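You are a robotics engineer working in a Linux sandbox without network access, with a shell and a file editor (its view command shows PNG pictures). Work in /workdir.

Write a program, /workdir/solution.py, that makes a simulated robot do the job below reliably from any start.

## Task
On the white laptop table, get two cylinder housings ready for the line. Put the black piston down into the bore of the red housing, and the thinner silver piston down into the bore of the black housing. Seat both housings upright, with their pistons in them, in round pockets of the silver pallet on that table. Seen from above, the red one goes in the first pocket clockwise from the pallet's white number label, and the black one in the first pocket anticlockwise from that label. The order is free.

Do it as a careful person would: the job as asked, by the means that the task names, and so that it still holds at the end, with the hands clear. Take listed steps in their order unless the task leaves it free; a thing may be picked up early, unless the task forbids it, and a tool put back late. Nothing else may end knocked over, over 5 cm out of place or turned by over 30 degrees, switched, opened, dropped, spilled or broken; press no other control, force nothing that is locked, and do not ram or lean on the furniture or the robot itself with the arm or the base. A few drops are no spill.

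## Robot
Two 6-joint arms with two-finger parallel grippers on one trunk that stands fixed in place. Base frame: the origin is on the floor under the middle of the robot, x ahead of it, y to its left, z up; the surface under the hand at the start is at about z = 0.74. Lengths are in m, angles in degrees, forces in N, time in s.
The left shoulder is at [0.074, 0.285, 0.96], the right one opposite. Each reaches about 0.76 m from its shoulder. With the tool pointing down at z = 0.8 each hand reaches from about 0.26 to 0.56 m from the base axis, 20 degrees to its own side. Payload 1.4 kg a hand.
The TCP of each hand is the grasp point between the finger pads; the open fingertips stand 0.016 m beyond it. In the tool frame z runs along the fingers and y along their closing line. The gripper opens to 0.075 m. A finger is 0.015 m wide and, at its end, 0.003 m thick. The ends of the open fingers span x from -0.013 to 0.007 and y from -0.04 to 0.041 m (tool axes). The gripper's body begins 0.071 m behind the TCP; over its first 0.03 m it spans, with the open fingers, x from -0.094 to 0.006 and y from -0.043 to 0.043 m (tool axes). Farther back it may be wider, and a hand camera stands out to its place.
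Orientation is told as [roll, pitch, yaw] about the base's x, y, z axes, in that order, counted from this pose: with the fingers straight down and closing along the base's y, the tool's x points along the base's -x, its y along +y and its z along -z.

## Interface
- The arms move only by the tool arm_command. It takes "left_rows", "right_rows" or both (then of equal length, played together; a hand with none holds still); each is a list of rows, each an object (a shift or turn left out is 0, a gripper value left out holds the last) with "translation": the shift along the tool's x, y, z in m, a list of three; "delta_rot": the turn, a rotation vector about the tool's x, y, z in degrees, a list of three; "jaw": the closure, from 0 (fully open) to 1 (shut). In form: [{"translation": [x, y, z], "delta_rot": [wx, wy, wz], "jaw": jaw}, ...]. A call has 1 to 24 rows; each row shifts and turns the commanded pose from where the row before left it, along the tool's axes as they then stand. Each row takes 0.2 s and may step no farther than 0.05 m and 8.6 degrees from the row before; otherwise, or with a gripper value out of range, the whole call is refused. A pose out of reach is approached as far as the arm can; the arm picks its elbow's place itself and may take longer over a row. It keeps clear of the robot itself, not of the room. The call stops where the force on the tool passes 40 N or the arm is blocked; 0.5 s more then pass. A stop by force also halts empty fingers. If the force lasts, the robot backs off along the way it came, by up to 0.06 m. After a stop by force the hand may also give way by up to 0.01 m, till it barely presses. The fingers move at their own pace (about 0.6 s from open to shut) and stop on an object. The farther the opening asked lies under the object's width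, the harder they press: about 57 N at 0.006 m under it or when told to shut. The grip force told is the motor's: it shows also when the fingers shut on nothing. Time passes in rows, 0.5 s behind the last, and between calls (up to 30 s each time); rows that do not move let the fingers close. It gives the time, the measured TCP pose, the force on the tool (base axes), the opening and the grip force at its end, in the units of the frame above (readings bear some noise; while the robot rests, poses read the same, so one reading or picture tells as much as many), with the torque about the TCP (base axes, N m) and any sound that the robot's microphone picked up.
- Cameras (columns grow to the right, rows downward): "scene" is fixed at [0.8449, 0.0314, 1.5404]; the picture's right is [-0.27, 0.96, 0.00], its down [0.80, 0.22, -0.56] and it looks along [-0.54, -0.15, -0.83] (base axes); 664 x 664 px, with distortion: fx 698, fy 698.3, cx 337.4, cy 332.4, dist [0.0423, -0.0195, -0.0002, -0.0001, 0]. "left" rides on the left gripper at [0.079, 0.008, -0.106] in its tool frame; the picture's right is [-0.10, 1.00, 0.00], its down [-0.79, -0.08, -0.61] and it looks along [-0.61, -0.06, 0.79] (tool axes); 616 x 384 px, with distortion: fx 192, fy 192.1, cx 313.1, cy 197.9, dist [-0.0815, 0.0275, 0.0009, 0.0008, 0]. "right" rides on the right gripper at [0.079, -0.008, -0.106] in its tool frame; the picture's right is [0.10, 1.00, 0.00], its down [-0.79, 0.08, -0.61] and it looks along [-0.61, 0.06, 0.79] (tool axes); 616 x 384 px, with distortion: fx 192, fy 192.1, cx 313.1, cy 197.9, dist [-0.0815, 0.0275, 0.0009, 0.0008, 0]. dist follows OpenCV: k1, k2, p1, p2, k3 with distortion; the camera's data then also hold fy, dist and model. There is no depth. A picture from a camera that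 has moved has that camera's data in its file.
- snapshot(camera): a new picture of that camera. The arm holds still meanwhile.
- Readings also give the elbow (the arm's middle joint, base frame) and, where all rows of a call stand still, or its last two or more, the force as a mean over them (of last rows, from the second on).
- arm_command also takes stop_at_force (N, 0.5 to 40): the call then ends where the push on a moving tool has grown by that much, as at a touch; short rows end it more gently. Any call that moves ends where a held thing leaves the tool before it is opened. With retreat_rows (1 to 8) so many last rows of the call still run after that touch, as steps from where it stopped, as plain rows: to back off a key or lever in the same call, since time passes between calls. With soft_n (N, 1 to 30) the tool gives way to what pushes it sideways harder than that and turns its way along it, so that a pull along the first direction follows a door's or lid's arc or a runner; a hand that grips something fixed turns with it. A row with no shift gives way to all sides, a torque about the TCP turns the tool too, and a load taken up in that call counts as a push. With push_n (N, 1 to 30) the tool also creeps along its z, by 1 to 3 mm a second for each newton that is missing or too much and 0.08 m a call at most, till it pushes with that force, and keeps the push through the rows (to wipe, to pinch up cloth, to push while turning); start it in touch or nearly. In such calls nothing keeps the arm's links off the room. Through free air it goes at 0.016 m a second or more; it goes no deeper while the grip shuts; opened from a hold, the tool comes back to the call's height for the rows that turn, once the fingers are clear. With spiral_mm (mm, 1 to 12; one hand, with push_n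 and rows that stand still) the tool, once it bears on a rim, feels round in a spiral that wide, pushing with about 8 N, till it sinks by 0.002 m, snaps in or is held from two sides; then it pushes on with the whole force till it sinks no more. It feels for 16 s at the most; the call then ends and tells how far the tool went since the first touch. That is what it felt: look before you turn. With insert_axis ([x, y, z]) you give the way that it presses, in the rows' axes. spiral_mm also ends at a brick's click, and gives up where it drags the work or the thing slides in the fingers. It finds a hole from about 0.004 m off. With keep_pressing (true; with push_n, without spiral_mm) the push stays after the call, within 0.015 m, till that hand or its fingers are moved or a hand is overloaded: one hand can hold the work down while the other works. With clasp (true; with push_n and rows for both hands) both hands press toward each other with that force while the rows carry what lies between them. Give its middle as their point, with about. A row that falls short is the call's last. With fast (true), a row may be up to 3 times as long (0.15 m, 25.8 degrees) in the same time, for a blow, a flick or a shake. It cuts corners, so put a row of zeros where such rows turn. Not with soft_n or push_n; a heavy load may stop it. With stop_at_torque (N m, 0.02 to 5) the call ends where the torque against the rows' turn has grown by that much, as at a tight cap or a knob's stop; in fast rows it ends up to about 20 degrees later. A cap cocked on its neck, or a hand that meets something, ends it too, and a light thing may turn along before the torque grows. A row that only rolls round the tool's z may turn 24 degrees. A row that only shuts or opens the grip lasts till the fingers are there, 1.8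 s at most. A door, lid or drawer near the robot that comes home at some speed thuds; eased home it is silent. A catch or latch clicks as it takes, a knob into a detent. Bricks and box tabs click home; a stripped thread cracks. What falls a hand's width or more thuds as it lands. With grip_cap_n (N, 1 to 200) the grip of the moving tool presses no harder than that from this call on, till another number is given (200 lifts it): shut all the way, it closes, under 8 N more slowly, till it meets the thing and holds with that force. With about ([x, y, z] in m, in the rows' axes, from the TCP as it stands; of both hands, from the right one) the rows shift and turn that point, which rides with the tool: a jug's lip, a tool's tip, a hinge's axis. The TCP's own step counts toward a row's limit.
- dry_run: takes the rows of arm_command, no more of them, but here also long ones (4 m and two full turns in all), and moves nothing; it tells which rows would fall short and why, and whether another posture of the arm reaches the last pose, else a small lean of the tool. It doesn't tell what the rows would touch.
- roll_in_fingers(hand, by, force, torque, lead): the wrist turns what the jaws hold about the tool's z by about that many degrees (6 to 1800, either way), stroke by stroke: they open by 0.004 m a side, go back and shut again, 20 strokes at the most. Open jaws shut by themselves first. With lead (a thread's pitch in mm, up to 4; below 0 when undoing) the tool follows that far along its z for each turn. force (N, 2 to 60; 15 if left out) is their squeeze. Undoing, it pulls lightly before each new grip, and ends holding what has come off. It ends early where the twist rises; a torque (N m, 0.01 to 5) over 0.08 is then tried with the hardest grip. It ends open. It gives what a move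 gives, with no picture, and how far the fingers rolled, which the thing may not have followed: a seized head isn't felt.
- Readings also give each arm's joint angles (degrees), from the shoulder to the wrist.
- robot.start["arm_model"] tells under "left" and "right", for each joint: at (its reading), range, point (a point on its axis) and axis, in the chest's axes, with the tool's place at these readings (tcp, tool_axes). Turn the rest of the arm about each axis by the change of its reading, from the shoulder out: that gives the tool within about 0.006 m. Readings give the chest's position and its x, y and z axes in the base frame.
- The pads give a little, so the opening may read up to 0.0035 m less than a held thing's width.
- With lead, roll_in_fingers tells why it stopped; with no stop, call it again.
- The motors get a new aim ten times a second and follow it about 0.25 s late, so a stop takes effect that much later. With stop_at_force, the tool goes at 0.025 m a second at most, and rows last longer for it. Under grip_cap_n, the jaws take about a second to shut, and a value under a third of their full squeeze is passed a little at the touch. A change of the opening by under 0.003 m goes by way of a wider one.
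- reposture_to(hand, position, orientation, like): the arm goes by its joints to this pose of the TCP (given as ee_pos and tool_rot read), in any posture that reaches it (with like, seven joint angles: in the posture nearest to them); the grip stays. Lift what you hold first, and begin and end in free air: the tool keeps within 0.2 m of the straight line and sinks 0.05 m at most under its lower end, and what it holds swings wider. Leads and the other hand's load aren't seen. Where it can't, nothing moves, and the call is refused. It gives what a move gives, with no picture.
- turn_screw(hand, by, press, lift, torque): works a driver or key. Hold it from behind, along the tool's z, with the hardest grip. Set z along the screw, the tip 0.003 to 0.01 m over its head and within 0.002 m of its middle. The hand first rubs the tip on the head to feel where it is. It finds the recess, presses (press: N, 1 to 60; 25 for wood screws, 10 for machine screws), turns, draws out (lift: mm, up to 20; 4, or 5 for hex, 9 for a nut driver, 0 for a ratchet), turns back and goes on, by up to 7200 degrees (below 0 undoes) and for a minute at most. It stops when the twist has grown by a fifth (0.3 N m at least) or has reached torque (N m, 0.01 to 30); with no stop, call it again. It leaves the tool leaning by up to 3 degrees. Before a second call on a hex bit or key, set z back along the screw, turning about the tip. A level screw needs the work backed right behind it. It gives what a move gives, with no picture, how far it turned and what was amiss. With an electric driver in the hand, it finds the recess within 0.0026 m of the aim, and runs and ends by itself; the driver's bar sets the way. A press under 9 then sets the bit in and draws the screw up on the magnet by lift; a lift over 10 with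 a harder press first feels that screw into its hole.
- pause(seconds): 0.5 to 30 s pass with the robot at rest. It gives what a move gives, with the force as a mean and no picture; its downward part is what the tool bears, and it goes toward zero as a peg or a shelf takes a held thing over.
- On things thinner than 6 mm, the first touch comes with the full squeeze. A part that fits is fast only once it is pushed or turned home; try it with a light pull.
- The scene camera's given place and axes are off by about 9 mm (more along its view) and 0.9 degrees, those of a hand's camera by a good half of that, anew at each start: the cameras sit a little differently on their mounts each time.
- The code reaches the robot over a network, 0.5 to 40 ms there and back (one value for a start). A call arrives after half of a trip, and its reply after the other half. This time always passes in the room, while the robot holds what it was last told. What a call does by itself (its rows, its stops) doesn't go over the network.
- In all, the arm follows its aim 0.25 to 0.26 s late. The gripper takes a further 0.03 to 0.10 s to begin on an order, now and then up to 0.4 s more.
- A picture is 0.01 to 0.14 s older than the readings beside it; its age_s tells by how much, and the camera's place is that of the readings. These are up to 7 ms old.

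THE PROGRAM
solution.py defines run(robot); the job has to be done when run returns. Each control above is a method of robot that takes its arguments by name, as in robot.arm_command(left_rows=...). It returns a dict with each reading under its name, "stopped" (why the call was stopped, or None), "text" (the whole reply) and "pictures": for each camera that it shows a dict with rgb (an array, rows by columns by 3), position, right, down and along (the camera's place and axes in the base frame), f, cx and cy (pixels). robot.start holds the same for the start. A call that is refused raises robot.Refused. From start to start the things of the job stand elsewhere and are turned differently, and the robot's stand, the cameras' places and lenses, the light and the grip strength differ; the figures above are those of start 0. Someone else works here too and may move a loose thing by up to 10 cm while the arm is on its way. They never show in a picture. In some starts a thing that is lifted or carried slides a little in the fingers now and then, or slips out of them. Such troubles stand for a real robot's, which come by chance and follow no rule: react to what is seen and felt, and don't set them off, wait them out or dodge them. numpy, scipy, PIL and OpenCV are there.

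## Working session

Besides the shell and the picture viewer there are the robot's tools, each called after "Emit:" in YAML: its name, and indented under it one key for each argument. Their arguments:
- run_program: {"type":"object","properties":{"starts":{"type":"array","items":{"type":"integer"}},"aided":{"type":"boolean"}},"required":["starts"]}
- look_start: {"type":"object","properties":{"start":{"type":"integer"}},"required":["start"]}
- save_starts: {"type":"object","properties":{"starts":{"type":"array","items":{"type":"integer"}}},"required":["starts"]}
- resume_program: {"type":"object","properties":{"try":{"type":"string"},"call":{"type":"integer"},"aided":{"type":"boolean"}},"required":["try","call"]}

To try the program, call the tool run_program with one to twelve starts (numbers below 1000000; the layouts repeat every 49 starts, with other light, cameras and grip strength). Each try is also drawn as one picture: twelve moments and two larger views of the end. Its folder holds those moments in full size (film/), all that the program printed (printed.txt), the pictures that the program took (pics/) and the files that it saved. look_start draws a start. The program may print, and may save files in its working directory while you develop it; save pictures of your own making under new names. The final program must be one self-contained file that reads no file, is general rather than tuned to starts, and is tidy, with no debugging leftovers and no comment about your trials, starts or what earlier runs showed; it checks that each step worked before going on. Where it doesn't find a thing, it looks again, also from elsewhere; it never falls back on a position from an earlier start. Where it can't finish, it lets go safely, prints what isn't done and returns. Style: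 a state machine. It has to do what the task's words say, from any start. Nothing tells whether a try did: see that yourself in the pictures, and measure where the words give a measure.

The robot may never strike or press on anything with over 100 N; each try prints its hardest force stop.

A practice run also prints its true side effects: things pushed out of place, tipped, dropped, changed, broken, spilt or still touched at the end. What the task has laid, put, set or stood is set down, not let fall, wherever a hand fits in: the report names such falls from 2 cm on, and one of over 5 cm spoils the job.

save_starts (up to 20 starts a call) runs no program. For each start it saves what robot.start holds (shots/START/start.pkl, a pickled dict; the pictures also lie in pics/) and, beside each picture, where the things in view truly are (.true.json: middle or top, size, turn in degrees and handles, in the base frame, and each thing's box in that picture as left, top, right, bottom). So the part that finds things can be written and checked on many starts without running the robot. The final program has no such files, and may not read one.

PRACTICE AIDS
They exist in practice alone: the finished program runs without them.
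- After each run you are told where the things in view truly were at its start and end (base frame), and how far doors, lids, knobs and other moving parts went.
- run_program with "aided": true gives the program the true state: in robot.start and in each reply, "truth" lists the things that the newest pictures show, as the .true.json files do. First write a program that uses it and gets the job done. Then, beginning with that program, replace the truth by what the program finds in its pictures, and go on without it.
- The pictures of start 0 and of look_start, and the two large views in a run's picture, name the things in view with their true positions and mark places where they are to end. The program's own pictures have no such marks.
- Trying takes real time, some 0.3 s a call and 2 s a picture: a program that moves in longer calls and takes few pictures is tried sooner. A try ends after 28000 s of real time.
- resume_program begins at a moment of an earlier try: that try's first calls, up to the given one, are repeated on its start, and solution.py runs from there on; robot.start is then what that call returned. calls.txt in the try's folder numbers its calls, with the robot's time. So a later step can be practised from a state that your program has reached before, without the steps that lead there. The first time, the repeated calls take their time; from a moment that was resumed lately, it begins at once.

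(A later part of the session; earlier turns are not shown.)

Emit:
run_program:
  starts: [0,2,3,4,6,10,13,16,19,21,24,27]
  aided: true

```text
start 0: the program ran to its end; ended at 288 s after 174 calls; force stops 0; side effects: none; picture: runs/024_start0/film.png
truly, at the start (base frame, m): large piston middle [0.654, -0.234, 0.752], turned -20.0 degrees; housing red top [0.497, -0.279, 0.743], turned -120.0 degrees; small piston middle [0.449, -0.339, 0.752], turned -133.0 degrees; housing black top [0.462, -0.214, 0.743], turned -99.0 degrees; large-bore housing middle [0.497, -0.279, 0.752], turned -130.0 degrees; fourth pocket of pallet 04 top [0.367, -0.044, 0.777], turned -20.0 degrees; small-bore housing middle [0.462, -0.214, 0.752], turned -5.0 degrees; second pocket of pallet 04 top [0.405, 0.061, 0.777], turned -20.0 degrees; carrier pallet middle [0.354, 0.021, 0.76], turned -20.0 degrees; network plug tab middle [0.308, -0.285, 0.765], turned to -0.0 degrees (shut 0.0, open 18.0); network plug middle [0.309, -0.285, 0.754], turned -137.0 degrees; laptop middle [0.192, -0.448, 0.752], turned -137.0 degrees; network lead middle [0.479, -0.116, 0.745]; large-bore housing middle [0.481, -0.41, 0.752], turned 135.0 degrees; laptop lid middle [0.323, -0.588, 0.869], turned to 125.1 degrees (shut 0.0, open 135.0)
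truly, at the end (base frame, m): large piston middle [0.367, -0.043, 0.792], turned 14.0 degrees; housing red top [0.367, -0.044, 0.78], turned -82.0 degrees; small piston middle [0.405, 0.06, 0.792], turned -87.0 degrees; housing black top [0.405, 0.06, 0.78], turned -60.0 degrees; large-bore housing middle [0.367, -0.044, 0.789], turned -92.0 degrees; fourth pocket of pallet 04 top [0.367, -0.044, 0.777], turned -20.0 degrees; small-bore housing middle [0.405, 0.06, 0.789], turned 34.0 degrees; second pocket of pallet 04 top [0.405, 0.061, 0.777], turned -20.0 degrees; laptop lid middle [0.323, -0.588, 0.869], turned to 125.1 degrees (shut 0.0, open 135.0); laptop middle [0.192, -0.448, 0.752], turned -137.0 degrees; network plug tab middle [0.308, -0.285, 0.765], turned to -0.0 degrees (shut 0.0, open 18.0); network plug middle [0.309, -0.285, 0.754], turned -137.0 degrees; large-bore housing middle [0.481, -0.41, 0.752], turned 135.0 degrees
truly, parts that move: network plug tab turns from 0 (shut) to 18 (open) degrees: -0 at the start, -0 to -0 on the way, -0 at the end; laptop lid turns from 0 (shut) to 135 (open) degrees: 125.1 at the start, 125.1 to 125.1 on the way, 125.1 at the end; air pressure knob turns from 0 (shut) to 240 (open) degrees: 180 at the start, 180 to 180 on the way, 180 at the end
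lift: forced
the black housing has slipped out
align: forced
the silver piston has slipped out
Done: both housings are in their pockets, each with its piston.

start 2: the program ran to its end; ended at 285 s after 176 calls; force stops 0; side effects: none; picture: runs/024_start2/film.png
truly, at the start (base frame, m): large piston middle [0.548, -0.223, 0.752], turned -164.0 degrees; housing red top [0.595, -0.26, 0.743], turned -135.0 degrees; small piston middle [0.577, -0.308, 0.752], turned -83.0 degrees; housing black top [0.474, -0.179, 0.743], turned 41.0 degrees; large-bore housing middle [0.595, -0.26, 0.752], turned -145.0 degrees; fourth pocket of pallet 04 top [0.374, -0.008, 0.777], turned 136.0 degrees; small-bore housing middle [0.474, -0.179, 0.752], turned 135.0 degrees; second pocket of pallet 04 top [0.296, -0.088, 0.777], turned 136.0 degrees; network plug tab middle [0.344, -0.25, 0.765], turned to -0.0 degrees (shut 0.0, open 18.0); network plug middle [0.344, -0.25, 0.754], turned -137.0 degrees; carrier pallet middle [0.359, -0.072, 0.76], turned 136.0 degrees; laptop middle [0.228, -0.413, 0.752], turned -137.0 degrees; laptop lid middle [0.358, -0.553, 0.869], turned to 125.1 degrees (shut 0.0, open 135.0); large-bore housing middle [0.516, -0.375, 0.752], turned 135.0 degrees; network lead middle [0.514, -0.081, 0.745]
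truly, at the end (base frame, m): large piston middle [0.373, -0.009, 0.792], turned -131.0 degrees; housing red top [0.373, -0.009, 0.78], turned -98.0 degrees; small piston middle [0.296, -0.088, 0.792], turned -31.0 degrees; housing black top [0.296, -0.088, 0.78], turned 67.0 degrees; large-bore housing middle [0.373, -0.009, 0.789], turned -108.0 degrees; fourth pocket of pallet 04 top [0.374, -0.008, 0.777], turned 136.0 degrees; small-bore housing middle [0.296, -0.088, 0.789], turned 161.0 degrees; second pocket of pallet 04 top [0.296, -0.088, 0.777], turned 136.0 degrees; laptop lid middle [0.358, -0.553, 0.869], turned to 125.1 degrees (shut 0.0, open 135.0); laptop middle [0.228, -0.413, 0.752], turned -137.0 degrees; network plug tab middle [0.344, -0.25, 0.765], turned to -0.0 degrees (shut 0.0, open 18.0); network plug middle [0.344, -0.25, 0.754], turned -137.0 degrees
truly, parts that move: network plug tab turns from 0 (shut) to 18 (open) degrees: -0 at the start, -0 to -0 on the way, -0 at the end; laptop lid turns from 0 (shut) to 135 (open) degrees: 125.1 at the start, 125.1 to 125.1 on the way, 125.1 at the end; air pressure knob turns from 0 (shut) to 240 (open) degrees: 180 at the start, 180 to 180 on the way, 180 at the end
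carry: forced
the black housing has slipped out
align: forced
the silver piston has slipped out
Done: both housings are in their pockets, each with its piston.

start 3: the program ran to its end; ended at 287 s after 186 calls; force stops 0; side effects: none; picture: runs/024_start3/film.png
truly, at the start (base frame, m): large piston middle [0.722, -0.152, 0.752], turned -23.0 degrees; housing red top [0.643, -0.247, 0.743], turned -109.0 degrees; small piston middle [0.559, -0.354, 0.752], turned 132.0 degrees; housing black top [0.545, -0.301, 0.743], turned 37.0 degrees; large-bore housing middle [0.643, -0.247, 0.752], turned -119.0 degrees; fourth pocket of pallet 04 top [0.451, 0.04, 0.777], turned 78.0 degrees; small-bore housing middle [0.545, -0.301, 0.752], turned 131.0 degrees; second pocket of pallet 04 top [0.342, 0.063, 0.777], turned 78.0 degrees; carrier pallet middle [0.389, 0.018, 0.76], turned 78.0 degrees; network plug tab middle [0.344, -0.25, 0.765], turned to -0.0 degrees (shut 0.0, open 18.0); network plug middle [0.344, -0.25, 0.754], turned -137.0 degrees; network lead middle [0.514, -0.081, 0.745]; laptop middle [0.228, -0.413, 0.752], turned -137.0 degrees; laptop lid middle [0.358, -0.553, 0.869], turned to 125.1 degrees (shut 0.0, open 135.0); large-bore housing middle [0.516, -0.375, 0.752], turned 135.0 degrees
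truly, at the end (base frame, m): large piston middle [0.452, 0.04, 0.792], turned 6.0 degrees; housing red top [0.452, 0.04, 0.78], turned -77.0 degrees; small piston middle [0.345, 0.068, 0.792], turned -164.0 degrees; housing black top [0.345, 0.068, 0.78], turned 73.0 degrees; large-bore housing middle [0.452, 0.04, 0.789], turned -87.0 degrees; fourth pocket of pallet 04 top [0.453, 0.04, 0.777], turned 75.0 degrees; small-bore housing middle [0.345, 0.068, 0.789], turned 167.0 degrees; second pocket of pallet 04 top [0.346, 0.068, 0.777], turned 75.0 degrees; laptop lid middle [0.358, -0.553, 0.869], turned to 125.1 degrees (shut 0.0, open 135.0); laptop middle [0.228, -0.413, 0.752], turned -137.0 degrees; network plug tab middle [0.344, -0.25, 0.765], turned to -0.0 degrees (shut 0.0, open 18.0); network plug middle [0.344, -0.25, 0.754], turned -137.0 degrees
truly, parts that move: network plug tab turns from 0 (shut) to 18 (open) degrees: -0 at the start, -0 to -0 on the way, -0 at the end; laptop lid turns from 0 (shut) to 135 (open) degrees: 125.1 at the start, 125.1 to 125.1 on the way, 125.1 at the end; air pressure knob turns from 0 (shut) to 240 (open) degrees: 180 at the start, 180 to 180 on the way, 180 at the end
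carry: forced
the red housing has slipped out
lift: forced
the black piston has slipped out
Done: both housings are in their pockets, each with its piston.

start 4: the program ran to its end; ended at 650 s after 220 calls; force stops 0; side effects: none; picture: runs/024_start4/film.png
truly, at the start (base frame, m): large piston middle [0.709, -0.232, 0.752], turned 93.0 degrees; housing red top [0.677, -0.28, 0.743], turned 126.0 degrees; small piston middle [0.607, -0.32, 0.752], turned -165.0 degrees; housing black top [0.515, -0.298, 0.743], turned -94.0 degrees; large-bore housing middle [0.677, -0.28, 0.752], turned 116.0 degrees; fourth pocket of pallet 04 top [0.259, -0.065, 0.777], turned -122.0 degrees; small-bore housing middle [0.515, -0.298, 0.752], turned 0.0 degrees; second pocket of pallet 04 top [0.353, -0.124, 0.777], turned -122.0 degrees; network plug tab middle [0.379, -0.285, 0.765], turned to -0.0 degrees (shut 0.0, open 18.0); carrier pallet middle [0.325, -0.066, 0.76], turned -122.0 degrees; network plug middle [0.379, -0.285, 0.754], turned -137.0 degrees; laptop middle [0.263, -0.448, 0.752], turned -137.0 degrees; laptop lid middle [0.394, -0.588, 0.869], turned to 125.1 degrees (shut 0.0, open 135.0); large-bore housing middle [0.552, -0.41, 0.752], turned 135.0 degrees; network lead middle [0.549, -0.116, 0.745]
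truly, at the end (base frame, m): large piston middle [0.26, -0.065, 0.792], turned 166.0 degrees; housing red top [0.259, -0.065, 0.78], turned -154.0 degrees; small piston middle [0.317, -0.185, 0.746], turned 69.0 degrees; housing black top [0.354, -0.123, 0.78], turned -63.0 degrees; large-bore housing middle [0.259, -0.065, 0.789], turned -164.0 degrees; fourth pocket of pallet 04 top [0.259, -0.065, 0.777], turned -122.0 degrees; small-bore housing middle [0.354, -0.123, 0.789], turned 31.0 degrees; second pocket of pallet 04 top [0.353, -0.124, 0.777], turned -122.0 degrees; laptop lid middle [0.394, -0.588, 0.869], turned to 125.1 degrees (shut 0.0, open 135.0); laptop middle [0.263, -0.448, 0.752], turned -137.0 degrees; network plug tab middle [0.379, -0.285, 0.765], turned to -0.0 degrees (shut 0.0, open 18.0); network plug middle [0.379, -0.285, 0.754], turned -137.0 degrees
truly, parts that move: network plug tab turns from 0 (shut) to 18 (open) degrees: -0 at the start, -0 to -0 on the way, -0 at the end; laptop lid turns from 0 (shut) to 135 (open) degrees: 125.1 at the start, 125.1 to 125.1 on the way, 125.1 at the end; air pressure knob turns from 0 (shut) to 240 (open) degrees: 180 at the start, 180 to 180 on the way, 180 at the end
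put_aside: forced
the red housing has slipped out
carry: forced
the silver piston has slipped out
Not done: the silver piston is not in its place.

start 6: the program ran to its end; ended at 479 s after 275 calls; force stops 0; side effects: none; picture: runs/024_start6/film.png
truly, at the start (base frame, m): large piston middle [0.668, -0.173, 0.752], turned -17.0 degrees; housing red top [0.477, -0.277, 0.743], turned -56.0 degrees; small piston middle [0.434, -0.378, 0.752], turned -90.0 degrees; housing black top [0.399, -0.31, 0.743], turned -76.0 degrees; large-bore housing middle [0.477, -0.277, 0.752], turned -66.0 degrees; fourth pocket of pallet 04 top [0.471, -0.009, 0.777], turned 28.0 degrees; small-bore housing middle [0.399, -0.31, 0.752], turned 18.0 degrees; second pocket of pallet 04 top [0.419, 0.089, 0.777], turned 28.0 degrees; laptop lid middle [0.323, -0.588, 0.869], turned to 125.1 degrees (shut 0.0, open 135.0); large-bore housing middle [0.481, -0.41, 0.752], turned 135.0 degrees; network plug tab middle [0.308, -0.285, 0.765], turned to -0.0 degrees (shut 0.0, open 18.0); network plug middle [0.309, -0.285, 0.754], turned -137.0 degrees; laptop middle [0.192, -0.448, 0.752], turned -137.0 degrees; air shut-off valve middle [0.727, 0.55, 0.853], turned to 90.0 degrees (shut 0.0, open 90.0); emergency stop middle [0.537, 0.742, 0.87], slid to 0.0 (shut 0.0, open 0.007); network lead middle [0.479, -0.116, 0.745]
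truly, at the end (base frame, m): large piston middle [0.479, -0.002, 0.792], turned 0.0 degrees; housing red top [0.479, -0.002, 0.78], turned 1.0 degrees; small piston middle [0.425, 0.096, 0.792], turned -46.0 degrees; housing black top [0.425, 0.095, 0.78], turned -45.0 degrees; large-bore housing middle [0.479, -0.002, 0.789], turned -9.0 degrees; fourth pocket of pallet 04 top [0.479, -0.002, 0.777], turned 29.0 degrees; small-bore housing middle [0.425, 0.095, 0.789], turned 49.0 degrees; second pocket of pallet 04 top [0.425, 0.094, 0.777], turned 29.0 degrees; laptop lid middle [0.323, -0.588, 0.869], turned to 125.1 degrees (shut 0.0, open 135.0); laptop middle [0.192, -0.448, 0.752], turned -137.0 degrees; network plug tab middle [0.308, -0.285, 0.765], turned to -0.0 degrees (shut 0.0, open 18.0); network plug middle [0.309, -0.285, 0.754], turned -137.0 degrees; large-bore housing middle [0.481, -0.41, 0.752], turned 135.0 degrees
truly, parts that move: laptop lid turns from 0 (shut) to 135 (open) degrees: 125.1 at the start, 125.1 to 125.1 on the way, 125.1 at the end; network plug tab turns from 0 (shut) to 18 (open) degrees: -0 at the start, -0 to -0 on the way, -0 at the end; air shut-off valve turns from 0 (shut) to 90 (open) degrees: 90 at the start, 90 to 90 on the way, 90 at the end; emergency stop slides from 0 (shut) to 7 (open) mm: 0 at the start, 0 to 0 on the way, 0 at the end; main switch turns from 0 (shut) to 90 (open) degrees: 90 at the start, 90 to 90 on the way, 90 at the end; air pressure knob turns from 0 (shut) to 240 (open) degrees: 180 at the start, 180 to 180 on the way, 180 at the end; cap pusher slides from 0 (shut) to 74 (open) mm: 0 at the start, 0 to 0 on the way, 0 at the end
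carry: forced
the red housing has slipped out
align: forced
the silver piston has slipped out
the black housing is not seated
Done: both housings are in their pockets, each with its piston.

start 10: the program ran to its end; ended at 590 s after 236 calls; force stops 0; side effects: piston silver on the floor; picture: runs/024_start10/film.png
truly, at the start (base frame, m): large piston middle [0.679, -0.218, 0.752], turned 138.0 degrees; housing red top [0.503, -0.272, 0.743], turned 166.0 degrees; small piston middle [0.547, -0.246, 0.752], turned -133.0 degrees; housing black top [0.474, -0.144, 0.743], turned 92.0 degrees; large-bore housing middle [0.503, -0.272, 0.752], turned 156.0 degrees; fourth pocket of pallet 04 top [0.35, 0.072, 0.777], turned -156.0 degrees; small-bore housing middle [0.474, -0.144, 0.752], turned -174.0 degrees; second pocket of pallet 04 top [0.396, -0.029, 0.777], turned -156.0 degrees; carrier pallet middle [0.404, 0.035, 0.76], turned -156.0 degrees; network plug tab middle [0.344, -0.25, 0.765], turned to -0.0 degrees (shut 0.0, open 18.0); network plug middle [0.344, -0.25, 0.754], turned -137.0 degrees; laptop middle [0.228, -0.413, 0.752], turned -137.0 degrees; network lead middle [0.514, -0.081, 0.745]; laptop lid middle [0.358, -0.553, 0.869], turned to 125.1 degrees (shut 0.0, open 135.0); large-bore housing middle [0.516, -0.375, 0.752], turned 135.0 degrees
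truly, at the end (base frame, m): large piston middle [0.348, 0.07, 0.792], turned -171.0 degrees; housing red top [0.349, 0.071, 0.78], turned -142.0 degrees; small piston middle [-0.054, 0.807, 0.006], turned 18.0 degrees; housing black top [0.396, -0.029, 0.78], turned -178.0 degrees; large-bore housing middle [0.349, 0.071, 0.789], turned -152.0 degrees; fourth pocket of pallet 04 top [0.35, 0.072, 0.777], turned -155.0 degrees; small-bore housing middle [0.396, -0.029, 0.789], turned -84.0 degrees; second pocket of pallet 04 top [0.396, -0.029, 0.777], turned -155.0 degrees; laptop lid middle [0.358, -0.553, 0.869], turned to 125.1 degrees (shut 0.0, open 135.0); laptop middle [0.228, -0.413, 0.752], turned -137.0 degrees; network plug tab middle [0.344, -0.25, 0.765], turned to -0.0 degrees (shut 0.0, open 18.0); network plug middle [0.344, -0.25, 0.754], turned -137.0 degrees
truly, parts that move: network plug tab turns from 0 (shut) to 18 (open) degrees: -0 at the start, -0 to -0 on the way, -0 at the end; laptop lid turns from 0 (shut) to 135 (open) degrees: 125.1 at the start, 125.1 to 125.1 on the way, 125.1 at the end; air pressure knob turns from 0 (shut) to 240 (open) degrees: 180 at the start, 180 to 180 on the way, 180 at the end
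lift: forced
the black housing has slipped out
align: forced
the silver piston has slipped out
Not done: the silver piston is not in its place.

start 13: the program ran to its end; ended at 306 s after 202 calls; force stops 0; side effects: none; picture: runs/024_start13/film.png
truly, at the start (base frame, m): large piston middle [0.665, -0.219, 0.752], turned 80.0 degrees; housing red top [0.606, -0.366, 0.743], turned 146.0 degrees; small piston middle [0.546, -0.392, 0.752], turned -152.0 degrees; housing black top [0.52, -0.346, 0.743], turned -142.0 degrees; large-bore housing middle [0.606, -0.366, 0.752], turned 136.0 degrees; fourth pocket of pallet 04 top [0.39, -0.13, 0.777], turned -13.0 degrees; small-bore housing middle [0.52, -0.346, 0.752], turned -48.0 degrees; second pocket of pallet 04 top [0.415, -0.022, 0.777], turned -13.0 degrees; carrier pallet middle [0.369, -0.068, 0.76], turned -13.0 degrees; network plug tab middle [0.344, -0.321, 0.765], turned to -0.0 degrees (shut 0.0, open 18.0); network plug middle [0.344, -0.32, 0.754], turned -137.0 degrees; laptop lid middle [0.358, -0.624, 0.869], turned to 125.1 degrees (shut 0.0, open 135.0); laptop middle [0.228, -0.484, 0.752], turned -137.0 degrees; large-bore housing middle [0.516, -0.445, 0.752], turned 135.0 degrees; network lead middle [0.514, -0.152, 0.745]
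truly, at the end (base frame, m): large piston middle [0.391, -0.129, 0.792], turned 97.0 degrees; housing red top [0.391, -0.129, 0.78], turned 179.0 degrees; small piston middle [0.416, -0.02, 0.792], turned -89.0 degrees; housing black top [0.416, -0.02, 0.78], turned -100.0 degrees; large-bore housing middle [0.391, -0.129, 0.789], turned 169.0 degrees; fourth pocket of pallet 04 top [0.392, -0.129, 0.777], turned -13.0 degrees; small-bore housing middle [0.416, -0.02, 0.789], turned -6.0 degrees; second pocket of pallet 04 top [0.416, -0.02, 0.777], turned -13.0 degrees; laptop lid middle [0.358, -0.624, 0.869], turned to 125.1 degrees (shut 0.0, open 135.0); laptop middle [0.228, -0.484, 0.752], turned -137.0 degrees; network plug tab middle [0.344, -0.321, 0.765], turned to -0.0 degrees (shut 0.0, open 18.0); network plug middle [0.344, -0.32, 0.754], turned -137.0 degrees
truly, parts that move: network plug tab turns from 0 (shut) to 18 (open) degrees: -0 at the start, -0 to -0 on the way, -0 at the end; laptop lid turns from 0 (shut) to 135 (open) degrees: 125.1 at the start, 125.1 to 125.1 on the way, 125.1 at the end; air pressure knob turns from 0 (shut) to 240 (open) degrees: 180 at the start, 180 to 180 on the way, 180 at the end
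lift: forced
the red housing has slipped out
lift: forced
the black piston has slipped out
Done: both housings are in their pockets, each with its piston.

start 16: the program ran to its end; ended at 364 s after 208 calls; force stops 0; side effects: none; picture: runs/024_start16/film.png
truly, at the start (base frame, m): large piston middle [0.619, -0.306, 0.752], turned -139.0 degrees; housing red top [0.602, -0.226, 0.743], turned -127.0 degrees; small piston middle [0.5, -0.332, 0.752], turned 22.0 degrees; housing black top [0.491, -0.238, 0.743], turned -146.0 degrees; large-bore housing middle [0.602, -0.226, 0.752], turned -137.0 degrees; fourth pocket of pallet 04 top [0.433, -0.056, 0.777], turned 48.0 degrees; small-bore housing middle [0.491, -0.238, 0.752], turned -52.0 degrees; second pocket of pallet 04 top [0.351, 0.018, 0.777], turned 48.0 degrees; network plug tab middle [0.344, -0.321, 0.765], turned to -0.0 degrees (shut 0.0, open 18.0); network plug middle [0.344, -0.32, 0.754], turned -137.0 degrees; carrier pallet middle [0.369, -0.044, 0.76], turned 48.0 degrees; large-bore housing middle [0.516, -0.445, 0.752], turned 135.0 degrees; laptop middle [0.228, -0.484, 0.752], turned -137.0 degrees; laptop lid middle [0.358, -0.624, 0.869], turned to 125.1 degrees (shut 0.0, open 135.0); network lead middle [0.514, -0.152, 0.745]; paper sheet middle [0.757, -0.406, 0.74]
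truly, at the end (base frame, m): large piston middle [0.432, -0.057, 0.792], turned -111.0 degrees; housing red top [0.433, -0.056, 0.78], turned -101.0 degrees; small piston middle [0.351, 0.018, 0.792], turned 85.0 degrees; housing black top [0.351, 0.017, 0.78], turned -46.0 degrees; large-bore housing middle [0.433, -0.056, 0.789], turned -111.0 degrees; fourth pocket of pallet 04 top [0.434, -0.056, 0.777], turned 48.0 degrees; small-bore housing middle [0.351, 0.017, 0.789], turned 48.0 degrees; second pocket of pallet 04 top [0.351, 0.018, 0.777], turned 48.0 degrees; laptop lid middle [0.358, -0.624, 0.869], turned to 125.1 degrees (shut 0.0, open 135.0); laptop middle [0.228, -0.484, 0.752], turned -137.0 degrees; network plug tab middle [0.344, -0.321, 0.765], turned to -0.0 degrees (shut 0.0, open 18.0); network plug middle [0.344, -0.32, 0.754], turned -137.0 degrees
truly, parts that move: network plug tab turns from 0 (shut) to 18 (open) degrees: -0 at the start, -0 to -0 on the way, -0 at the end; laptop lid turns from 0 (shut) to 135 (open) degrees: 125.1 at the start, 125.1 to 125.1 on the way, 125.1 at the end; air pressure knob turns from 0 (shut) to 240 (open) degrees: 180 at the start, 180 to 180 on the way, 180 at the end
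lift: forced
the red housing has slipped out
lift: forced
the silver piston has slipped out
Done: both housings are in their pockets, each with its piston.

start 19: the program ran to its end; ended at 862 s after 338 calls; force stops 0; side effects: none; picture: runs/024_start19/film.png
truly, at the start (base frame, m): large piston middle [0.708, -0.111, 0.752], turned -32.0 degrees; housing red top [0.589, -0.226, 0.743], turned 47.0 degrees; small piston middle [0.566, -0.32, 0.752], turned -136.0 degrees; housing black top [0.653, -0.263, 0.743], turned 96.0 degrees; large-bore housing middle [0.589, -0.226, 0.752], turned 37.0 degrees; fourth pocket of pallet 04 top [0.491, -0.006, 0.777], turned 35.0 degrees; small-bore housing middle [0.653, -0.263, 0.752], turned -170.0 degrees; second pocket of pallet 04 top [0.428, 0.086, 0.777], turned 35.0 degrees; carrier pallet middle [0.431, 0.021, 0.76], turned 35.0 degrees; network plug tab middle [0.414, -0.25, 0.765], turned to -0.0 degrees (shut 0.0, open 18.0); network plug middle [0.415, -0.25, 0.754], turned -137.0 degrees; laptop middle [0.298, -0.413, 0.752], turned -137.0 degrees; laptop lid middle [0.429, -0.553, 0.869], turned to 125.1 degrees (shut 0.0, open 135.0); network lead middle [0.585, -0.081, 0.745]; large-bore housing middle [0.587, -0.375, 0.752], turned 135.0 degrees
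truly, at the end (base frame, m): large piston middle [0.344, 0.011, 0.752], turned -45.0 degrees; housing red top [0.493, -0.007, 0.78], turned 72.0 degrees; small piston middle [0.429, 0.081, 0.792], turned -41.0 degrees; housing black top [0.428, 0.081, 0.78], turned 99.0 degrees; large-bore housing middle [0.493, -0.007, 0.789], turned 62.0 degrees; fourth pocket of pallet 04 top [0.493, -0.008, 0.777], turned 36.0 degrees; small-bore housing middle [0.428, 0.081, 0.789], turned -167.0 degrees; second pocket of pallet 04 top [0.428, 0.081, 0.777], turned 36.0 degrees; laptop lid middle [0.429, -0.553, 0.869], turned to 125.1 degrees (shut 0.0, open 135.0); laptop middle [0.298, -0.413, 0.752], turned -137.0 degrees; network plug tab middle [0.414, -0.25, 0.765], turned to -0.0 degrees (shut 0.0, open 18.0); network plug middle [0.415, -0.25, 0.754], turned -137.0 degrees
truly, parts that move: network plug tab turns from 0 (shut) to 18 (open) degrees: -0 at the start, -0 to -0 on the way, -0 at the end; laptop lid turns from 0 (shut) to 135 (open) degrees: 125.1 at the start, 125.1 to 125.1 on the way, 125.1 at the end; air pressure knob turns from 0 (shut) to 240 (open) degrees: 180 at the start, 180 to 180 on the way, 180 at the end
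carry: stopped in row 1 (right hand): the held thing left the tool; the commanded pose is now the measured one
the black housing has slipped out
lift: forced
the red housing has slipped out
align: forced
the black piston has slipped out
Not done: the black piston is not in its place.

start 21: the program ran to its end; ended at 536 s after 233 calls; force stops 0; side effects: none; picture: runs/024_start21/film.png
truly, at the start (base frame, m): large piston middle [0.695, -0.196, 0.752], turned 26.0 degrees; housing red top [0.635, -0.264, 0.743], turned 109.0 degrees; small piston middle [0.485, -0.28, 0.752], turned 26.0 degrees; housing black top [0.418, -0.258, 0.743], turned 121.0 degrees; large-bore housing middle [0.635, -0.264, 0.752], turned 99.0 degrees; fourth pocket of pallet 04 top [0.369, 0.028, 0.777], turned -106.0 degrees; small-bore housing middle [0.418, -0.258, 0.752], turned -145.0 degrees; second pocket of pallet 04 top [0.476, -0.002, 0.777], turned -106.0 degrees; network plug tab middle [0.344, -0.25, 0.765], turned to -0.0 degrees (shut 0.0, open 18.0); network plug middle [0.344, -0.25, 0.754], turned -137.0 degrees; laptop lid middle [0.358, -0.553, 0.869], turned to 125.1 degrees (shut 0.0, open 135.0); laptop middle [0.228, -0.413, 0.752], turned -137.0 degrees; carrier pallet middle [0.432, 0.046, 0.76], turned -106.0 degrees; large-bore housing middle [0.516, -0.375, 0.752], turned 135.0 degrees; network lead middle [0.514, -0.081, 0.745]; charging lead middle [0.369, -0.654, 0.745]
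truly, at the end (base frame, m): large piston middle [0.371, 0.027, 0.792], turned 67.0 degrees; housing red top [0.37, 0.028, 0.78], turned 149.0 degrees; small piston middle [0.383, -0.227, 0.746], turned 141.0 degrees; housing black top [0.479, 0.0, 0.78], turned 112.0 degrees; large-bore housing middle [0.37, 0.028, 0.789], turned 139.0 degrees; fourth pocket of pallet 04 top [0.371, 0.028, 0.777], turned -105.0 degrees; small-bore housing middle [0.479, 0.0, 0.789], turned -154.0 degrees; second pocket of pallet 04 top [0.478, 0.0, 0.777], turned -105.0 degrees; laptop lid middle [0.358, -0.553, 0.869], turned to 125.1 degrees (shut 0.0, open 135.0); laptop middle [0.228, -0.413, 0.752], turned -137.0 degrees; network plug tab middle [0.344, -0.25, 0.765], turned to -0.0 degrees (shut 0.0, open 18.0); network plug middle [0.344, -0.25, 0.754], turned -137.0 degrees
truly, parts that move: network plug tab turns from 0 (shut) to 18 (open) degrees: -0 at the start, -0 to -0 on the way, -0 at the end; laptop lid turns from 0 (shut) to 135 (open) degrees: 125.1 at the start, 125.1 to 125.1 on the way, 125.1 at the end; air pressure knob turns from 0 (shut) to 240 (open) degrees: 180 at the start, 180 to 180 on the way, 180 at the end
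align: forced
the black housing has slipped out
carry: forced
the silver piston has slipped out
Not done: the silver piston is not in its place.

start 24: the program ran to its end; ended at 305 s after 214 calls; force stops 0; side effects: none; picture: runs/024_start24/film.png
truly, at the start (base frame, m): large piston middle [0.741, -0.13, 0.752], turned -40.0 degrees; housing red top [0.561, -0.257, 0.743], turned -174.0 degrees; small piston middle [0.535, -0.322, 0.752], turned -43.0 degrees; housing black top [0.605, -0.325, 0.743], turned -173.0 degrees; large-bore housing middle [0.561, -0.257, 0.752], turned 176.0 degrees; fourth pocket of pallet 04 top [0.399, -0.168, 0.777], turned -43.0 degrees; small-bore housing middle [0.605, -0.325, 0.752], turned -79.0 degrees; second pocket of pallet 04 top [0.475, -0.087, 0.777], turned -43.0 degrees; laptop lid middle [0.394, -0.588, 0.869], turned to 125.1 degrees (shut 0.0, open 135.0); network plug tab middle [0.379, -0.285, 0.765], turned to -0.0 degrees (shut 0.0, open 18.0); laptop middle [0.263, -0.448, 0.752], turned -137.0 degrees; network plug middle [0.379, -0.285, 0.754], turned -137.0 degrees; large-bore housing middle [0.552, -0.41, 0.752], turned 135.0 degrees; carrier pallet middle [0.412, -0.104, 0.76], turned -43.0 degrees; network lead middle [0.549, -0.116, 0.745]
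truly, at the end (base frame, m): large piston middle [0.398, -0.169, 0.792], turned -50.0 degrees; housing red top [0.398, -0.168, 0.78], turned -157.0 degrees; small piston middle [0.475, -0.086, 0.792], turned -9.0 degrees; housing black top [0.475, -0.086, 0.78], turned -143.0 degrees; large-bore housing middle [0.398, -0.168, 0.789], turned -167.0 degrees; fourth pocket of pallet 04 top [0.399, -0.168, 0.777], turned -43.0 degrees; small-bore housing middle [0.475, -0.086, 0.789], turned -49.0 degrees; second pocket of pallet 04 top [0.475, -0.087, 0.777], turned -43.0 degrees; laptop lid middle [0.394, -0.588, 0.869], turned to 125.1 degrees (shut 0.0, open 135.0); laptop middle [0.263, -0.448, 0.752], turned -137.0 degrees; network plug tab middle [0.379, -0.285, 0.765], turned to -0.0 degrees (shut 0.0, open 18.0); network plug middle [0.379, -0.285, 0.754], turned -137.0 degrees
truly, parts that move: laptop lid turns from 0 (shut) to 135 (open) degrees: 125.1 at the start, 125.1 to 125.1 on the way, 125.1 at the end; network plug tab turns from 0 (shut) to 18 (open) degrees: -0 at the start, -0 to -0 on the way, -0 at the end; air pressure knob turns from 0 (shut) to 240 (open) degrees: 180 at the start, 180 to 180 on the way, 180 at the end
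lift: forced
the black housing has slipped out
lift: forced
Done: both housings are in their pockets, each with its piston.

start 27: the program ran to its end; ended at 271 s after 172 calls; force stops 0; side effects: none; picture: runs/024_start27/film.png
truly, at the start (base frame, m): large piston middle [0.515, -0.281, 0.752], turned -127.0 degrees; housing red top [0.641, -0.309, 0.743], turned -128.0 degrees; small piston middle [0.535, -0.358, 0.752], turned -173.0 degrees; housing black top [0.434, -0.255, 0.743], turned -35.0 degrees; large-bore housing middle [0.641, -0.309, 0.752], turned -138.0 degrees; fourth pocket of pallet 04 top [0.352, -0.128, 0.777], turned -67.0 degrees; small-bore housing middle [0.434, -0.255, 0.752], turned 59.0 degrees; second pocket of pallet 04 top [0.454, -0.084, 0.777], turned -67.0 degrees; network plug tab middle [0.344, -0.321, 0.765], turned to -0.0 degrees (shut 0.0, open 18.0); network plug middle [0.344, -0.32, 0.754], turned -137.0 degrees; carrier pallet middle [0.39, -0.074, 0.76], turned -67.0 degrees; laptop middle [0.228, -0.484, 0.752], turned -137.0 degrees; laptop lid middle [0.358, -0.624, 0.869], turned to 125.1 degrees (shut 0.0, open 135.0); large-bore housing middle [0.516, -0.445, 0.752], turned 135.0 degrees; network lead middle [0.514, -0.152, 0.745]
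truly, at the end (base frame, m): large piston middle [0.351, -0.128, 0.792], turned -61.0 degrees; housing red top [0.351, -0.128, 0.78], turned -95.0 degrees; small piston middle [0.453, -0.084, 0.792], turned -141.0 degrees; housing black top [0.453, -0.084, 0.78], turned 12.0 degrees; large-bore housing middle [0.351, -0.128, 0.789], turned -105.0 degrees; fourth pocket of pallet 04 top [0.352, -0.127, 0.777], turned -67.0 degrees; small-bore housing middle [0.453, -0.084, 0.789], turned 106.0 degrees; second pocket of pallet 04 top [0.454, -0.084, 0.777], turned -67.0 degrees; laptop lid middle [0.358, -0.624, 0.869], turned to 125.2 degrees (shut 0.0, open 135.0); network plug tab middle [0.344, -0.321, 0.765], turned to -0.0 degrees (shut 0.0, open 18.0); laptop middle [0.228, -0.484, 0.752], turned -137.0 degrees; network plug middle [0.344, -0.32, 0.754], turned -137.0 degrees; large-bore housing middle [0.516, -0.445, 0.752], turned 135.0 degrees
truly, parts that move: network plug tab turns from 0 (shut) to 18 (open) degrees: -0 at the start, -0 to -0 on the way, -0 at the end; laptop lid turns from 0 (shut) to 135 (open) degrees: 125.1 at the start, 125.1 to 125.2 on the way, 125.2 at the end; air pressure knob turns from 0 (shut) to 240 (open) degrees: 180 at the start, 180 to 180 on the way, 180 at the end
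align: forced
the black housing has slipped out
carry: forced
the black piston has slipped out
Done: both housings are in their pockets, each with its piston.
```

```bash
cd /workdir/dev; cp -r src bak/src_024; ls; ls ../runs | tail -20; cat flow.sh seg.sh; wc -l src/*.py
```

```text
bak
brief.sh
build.py
cam.py
cells.pkl
common.py
crop.py
d1.py
d2.py
d3.py
d4.py
d5.py
d6.py
d7.py
dbg.py
dbgf.py
ds.py
e1.py
e2.py
e3.py
e4.py
e5.py
e6.py
ed.py
f1.py
f2.py
f3.py
f4.py
f5.py
f6.py
f7.py
false0.pkl
false1.pkl
finger.npy
fingfit.pkl
fit0.py
flow.sh
force.py
force2.py
g1.py
g10.py
g2.py
g3.py
g4.py
g5.py
g6.py
g7.py
g8.py
g9.py
h1.py
h2.py
h3.py
h4.py
hs.py
k1.py
kin.py
l1.py
l2.py
l3.py
lay.py
lib.py
lidm.py
lint.py
lp1.py
lp2.py
lp3.py
lp4.py
mounts.pkl
moves.py
mv.py
o0.txt
o1.txt
p1.py
p2.py
p3.py
p4.py
palavg.npy
palavg.py
pl.py
plot.py
ps.py
ps2.py
ps3.py
r1.py
r2.py
r3.py
r4.py
r5.py
r6.py
reach.py
seated.pkl
seg.sh
sim.py
slides.sh
sp0.py
sp1.py
sp2.py
sp3.py
sp4.py
sp5.py
sp6.py
sp7.py
sp8.py
sq.py
sq2.py
sq3.py
sq4.py
src
st.py
summ.py
t1.pkl
t1.py
t2.pkl
t2.py
t3.py
t4.py
t5.py
tt.py
u1.py
u2.py
u3.py
u4.py
u5.py
v1.py
v2.py
viz.py
w1.py
w2.py
w3.py
w4.py
x1.py
x2.py
x3.py
x4.py
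x5.py
x6.py
xlib.py
023_start39
023_start40
023_start41
023_start42
023_start43
023_start45
023_start46
023_start47
024_start0
024_start10
024_start13
024_start16
024_start19
024_start2
024_start21
024_start24
024_start27
024_start3
024_start4
024_start6
#!/bin/bash
# flow.sh run from_t to_t : compact state flow
grep -E "^ *[0-9.]+ c[0-9]+|seating|discover|PRINT|STOP|part False|pallet False|housing False|piston False" /workdir/runs/$1/log.txt | awk -v a=${2:-0} -v b=${3:-99999} '/^ *[0-9.]+ c[0-9]+/{t=$1} t>=a&&t<=b' | sed -E 's/ cpu[0-9]+//; s/ +/ /g; s/ w[0-9.]+ q.*//; s/^ //; s/\.[0-9] c[0-9]+ / /; s/housing/h/g; s/piston/p/g; s/black /b/g; s/silver /s/g; s/red /r/g; s/False False False/no/; s/moved.*//; s/\[ +/[/; s/discover [a-z]+/disc/' | awk '{printf "%s|", $0} END{print ""}'
#!/bin/bash
# seg.sh run from_t to_t : the log between two times
awk -v a=$2 -v b=$3 '/^ *[0-9.]+ c[0-9]+/{t=$1} t>=a&&t<=b' /workdir/runs/$1/log.txt | sed -E 's/ cpu[0-9]+//; s/ +/ /g; s/\[ /[/g; s/ \]/]/g; s/\. / /g' | cut -c1-150
   113 src/00_head.py
    77 src/10_kinematics.py
   187 src/20_edges.py
   278 src/30_shapes.py
   207 src/40_arm.py
   169 src/50_find.py
   118 src/55_world.py
   333 src/60_plan.py
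   178 src/65_watch.py
   484 src/70_job.py
  2144 total
```

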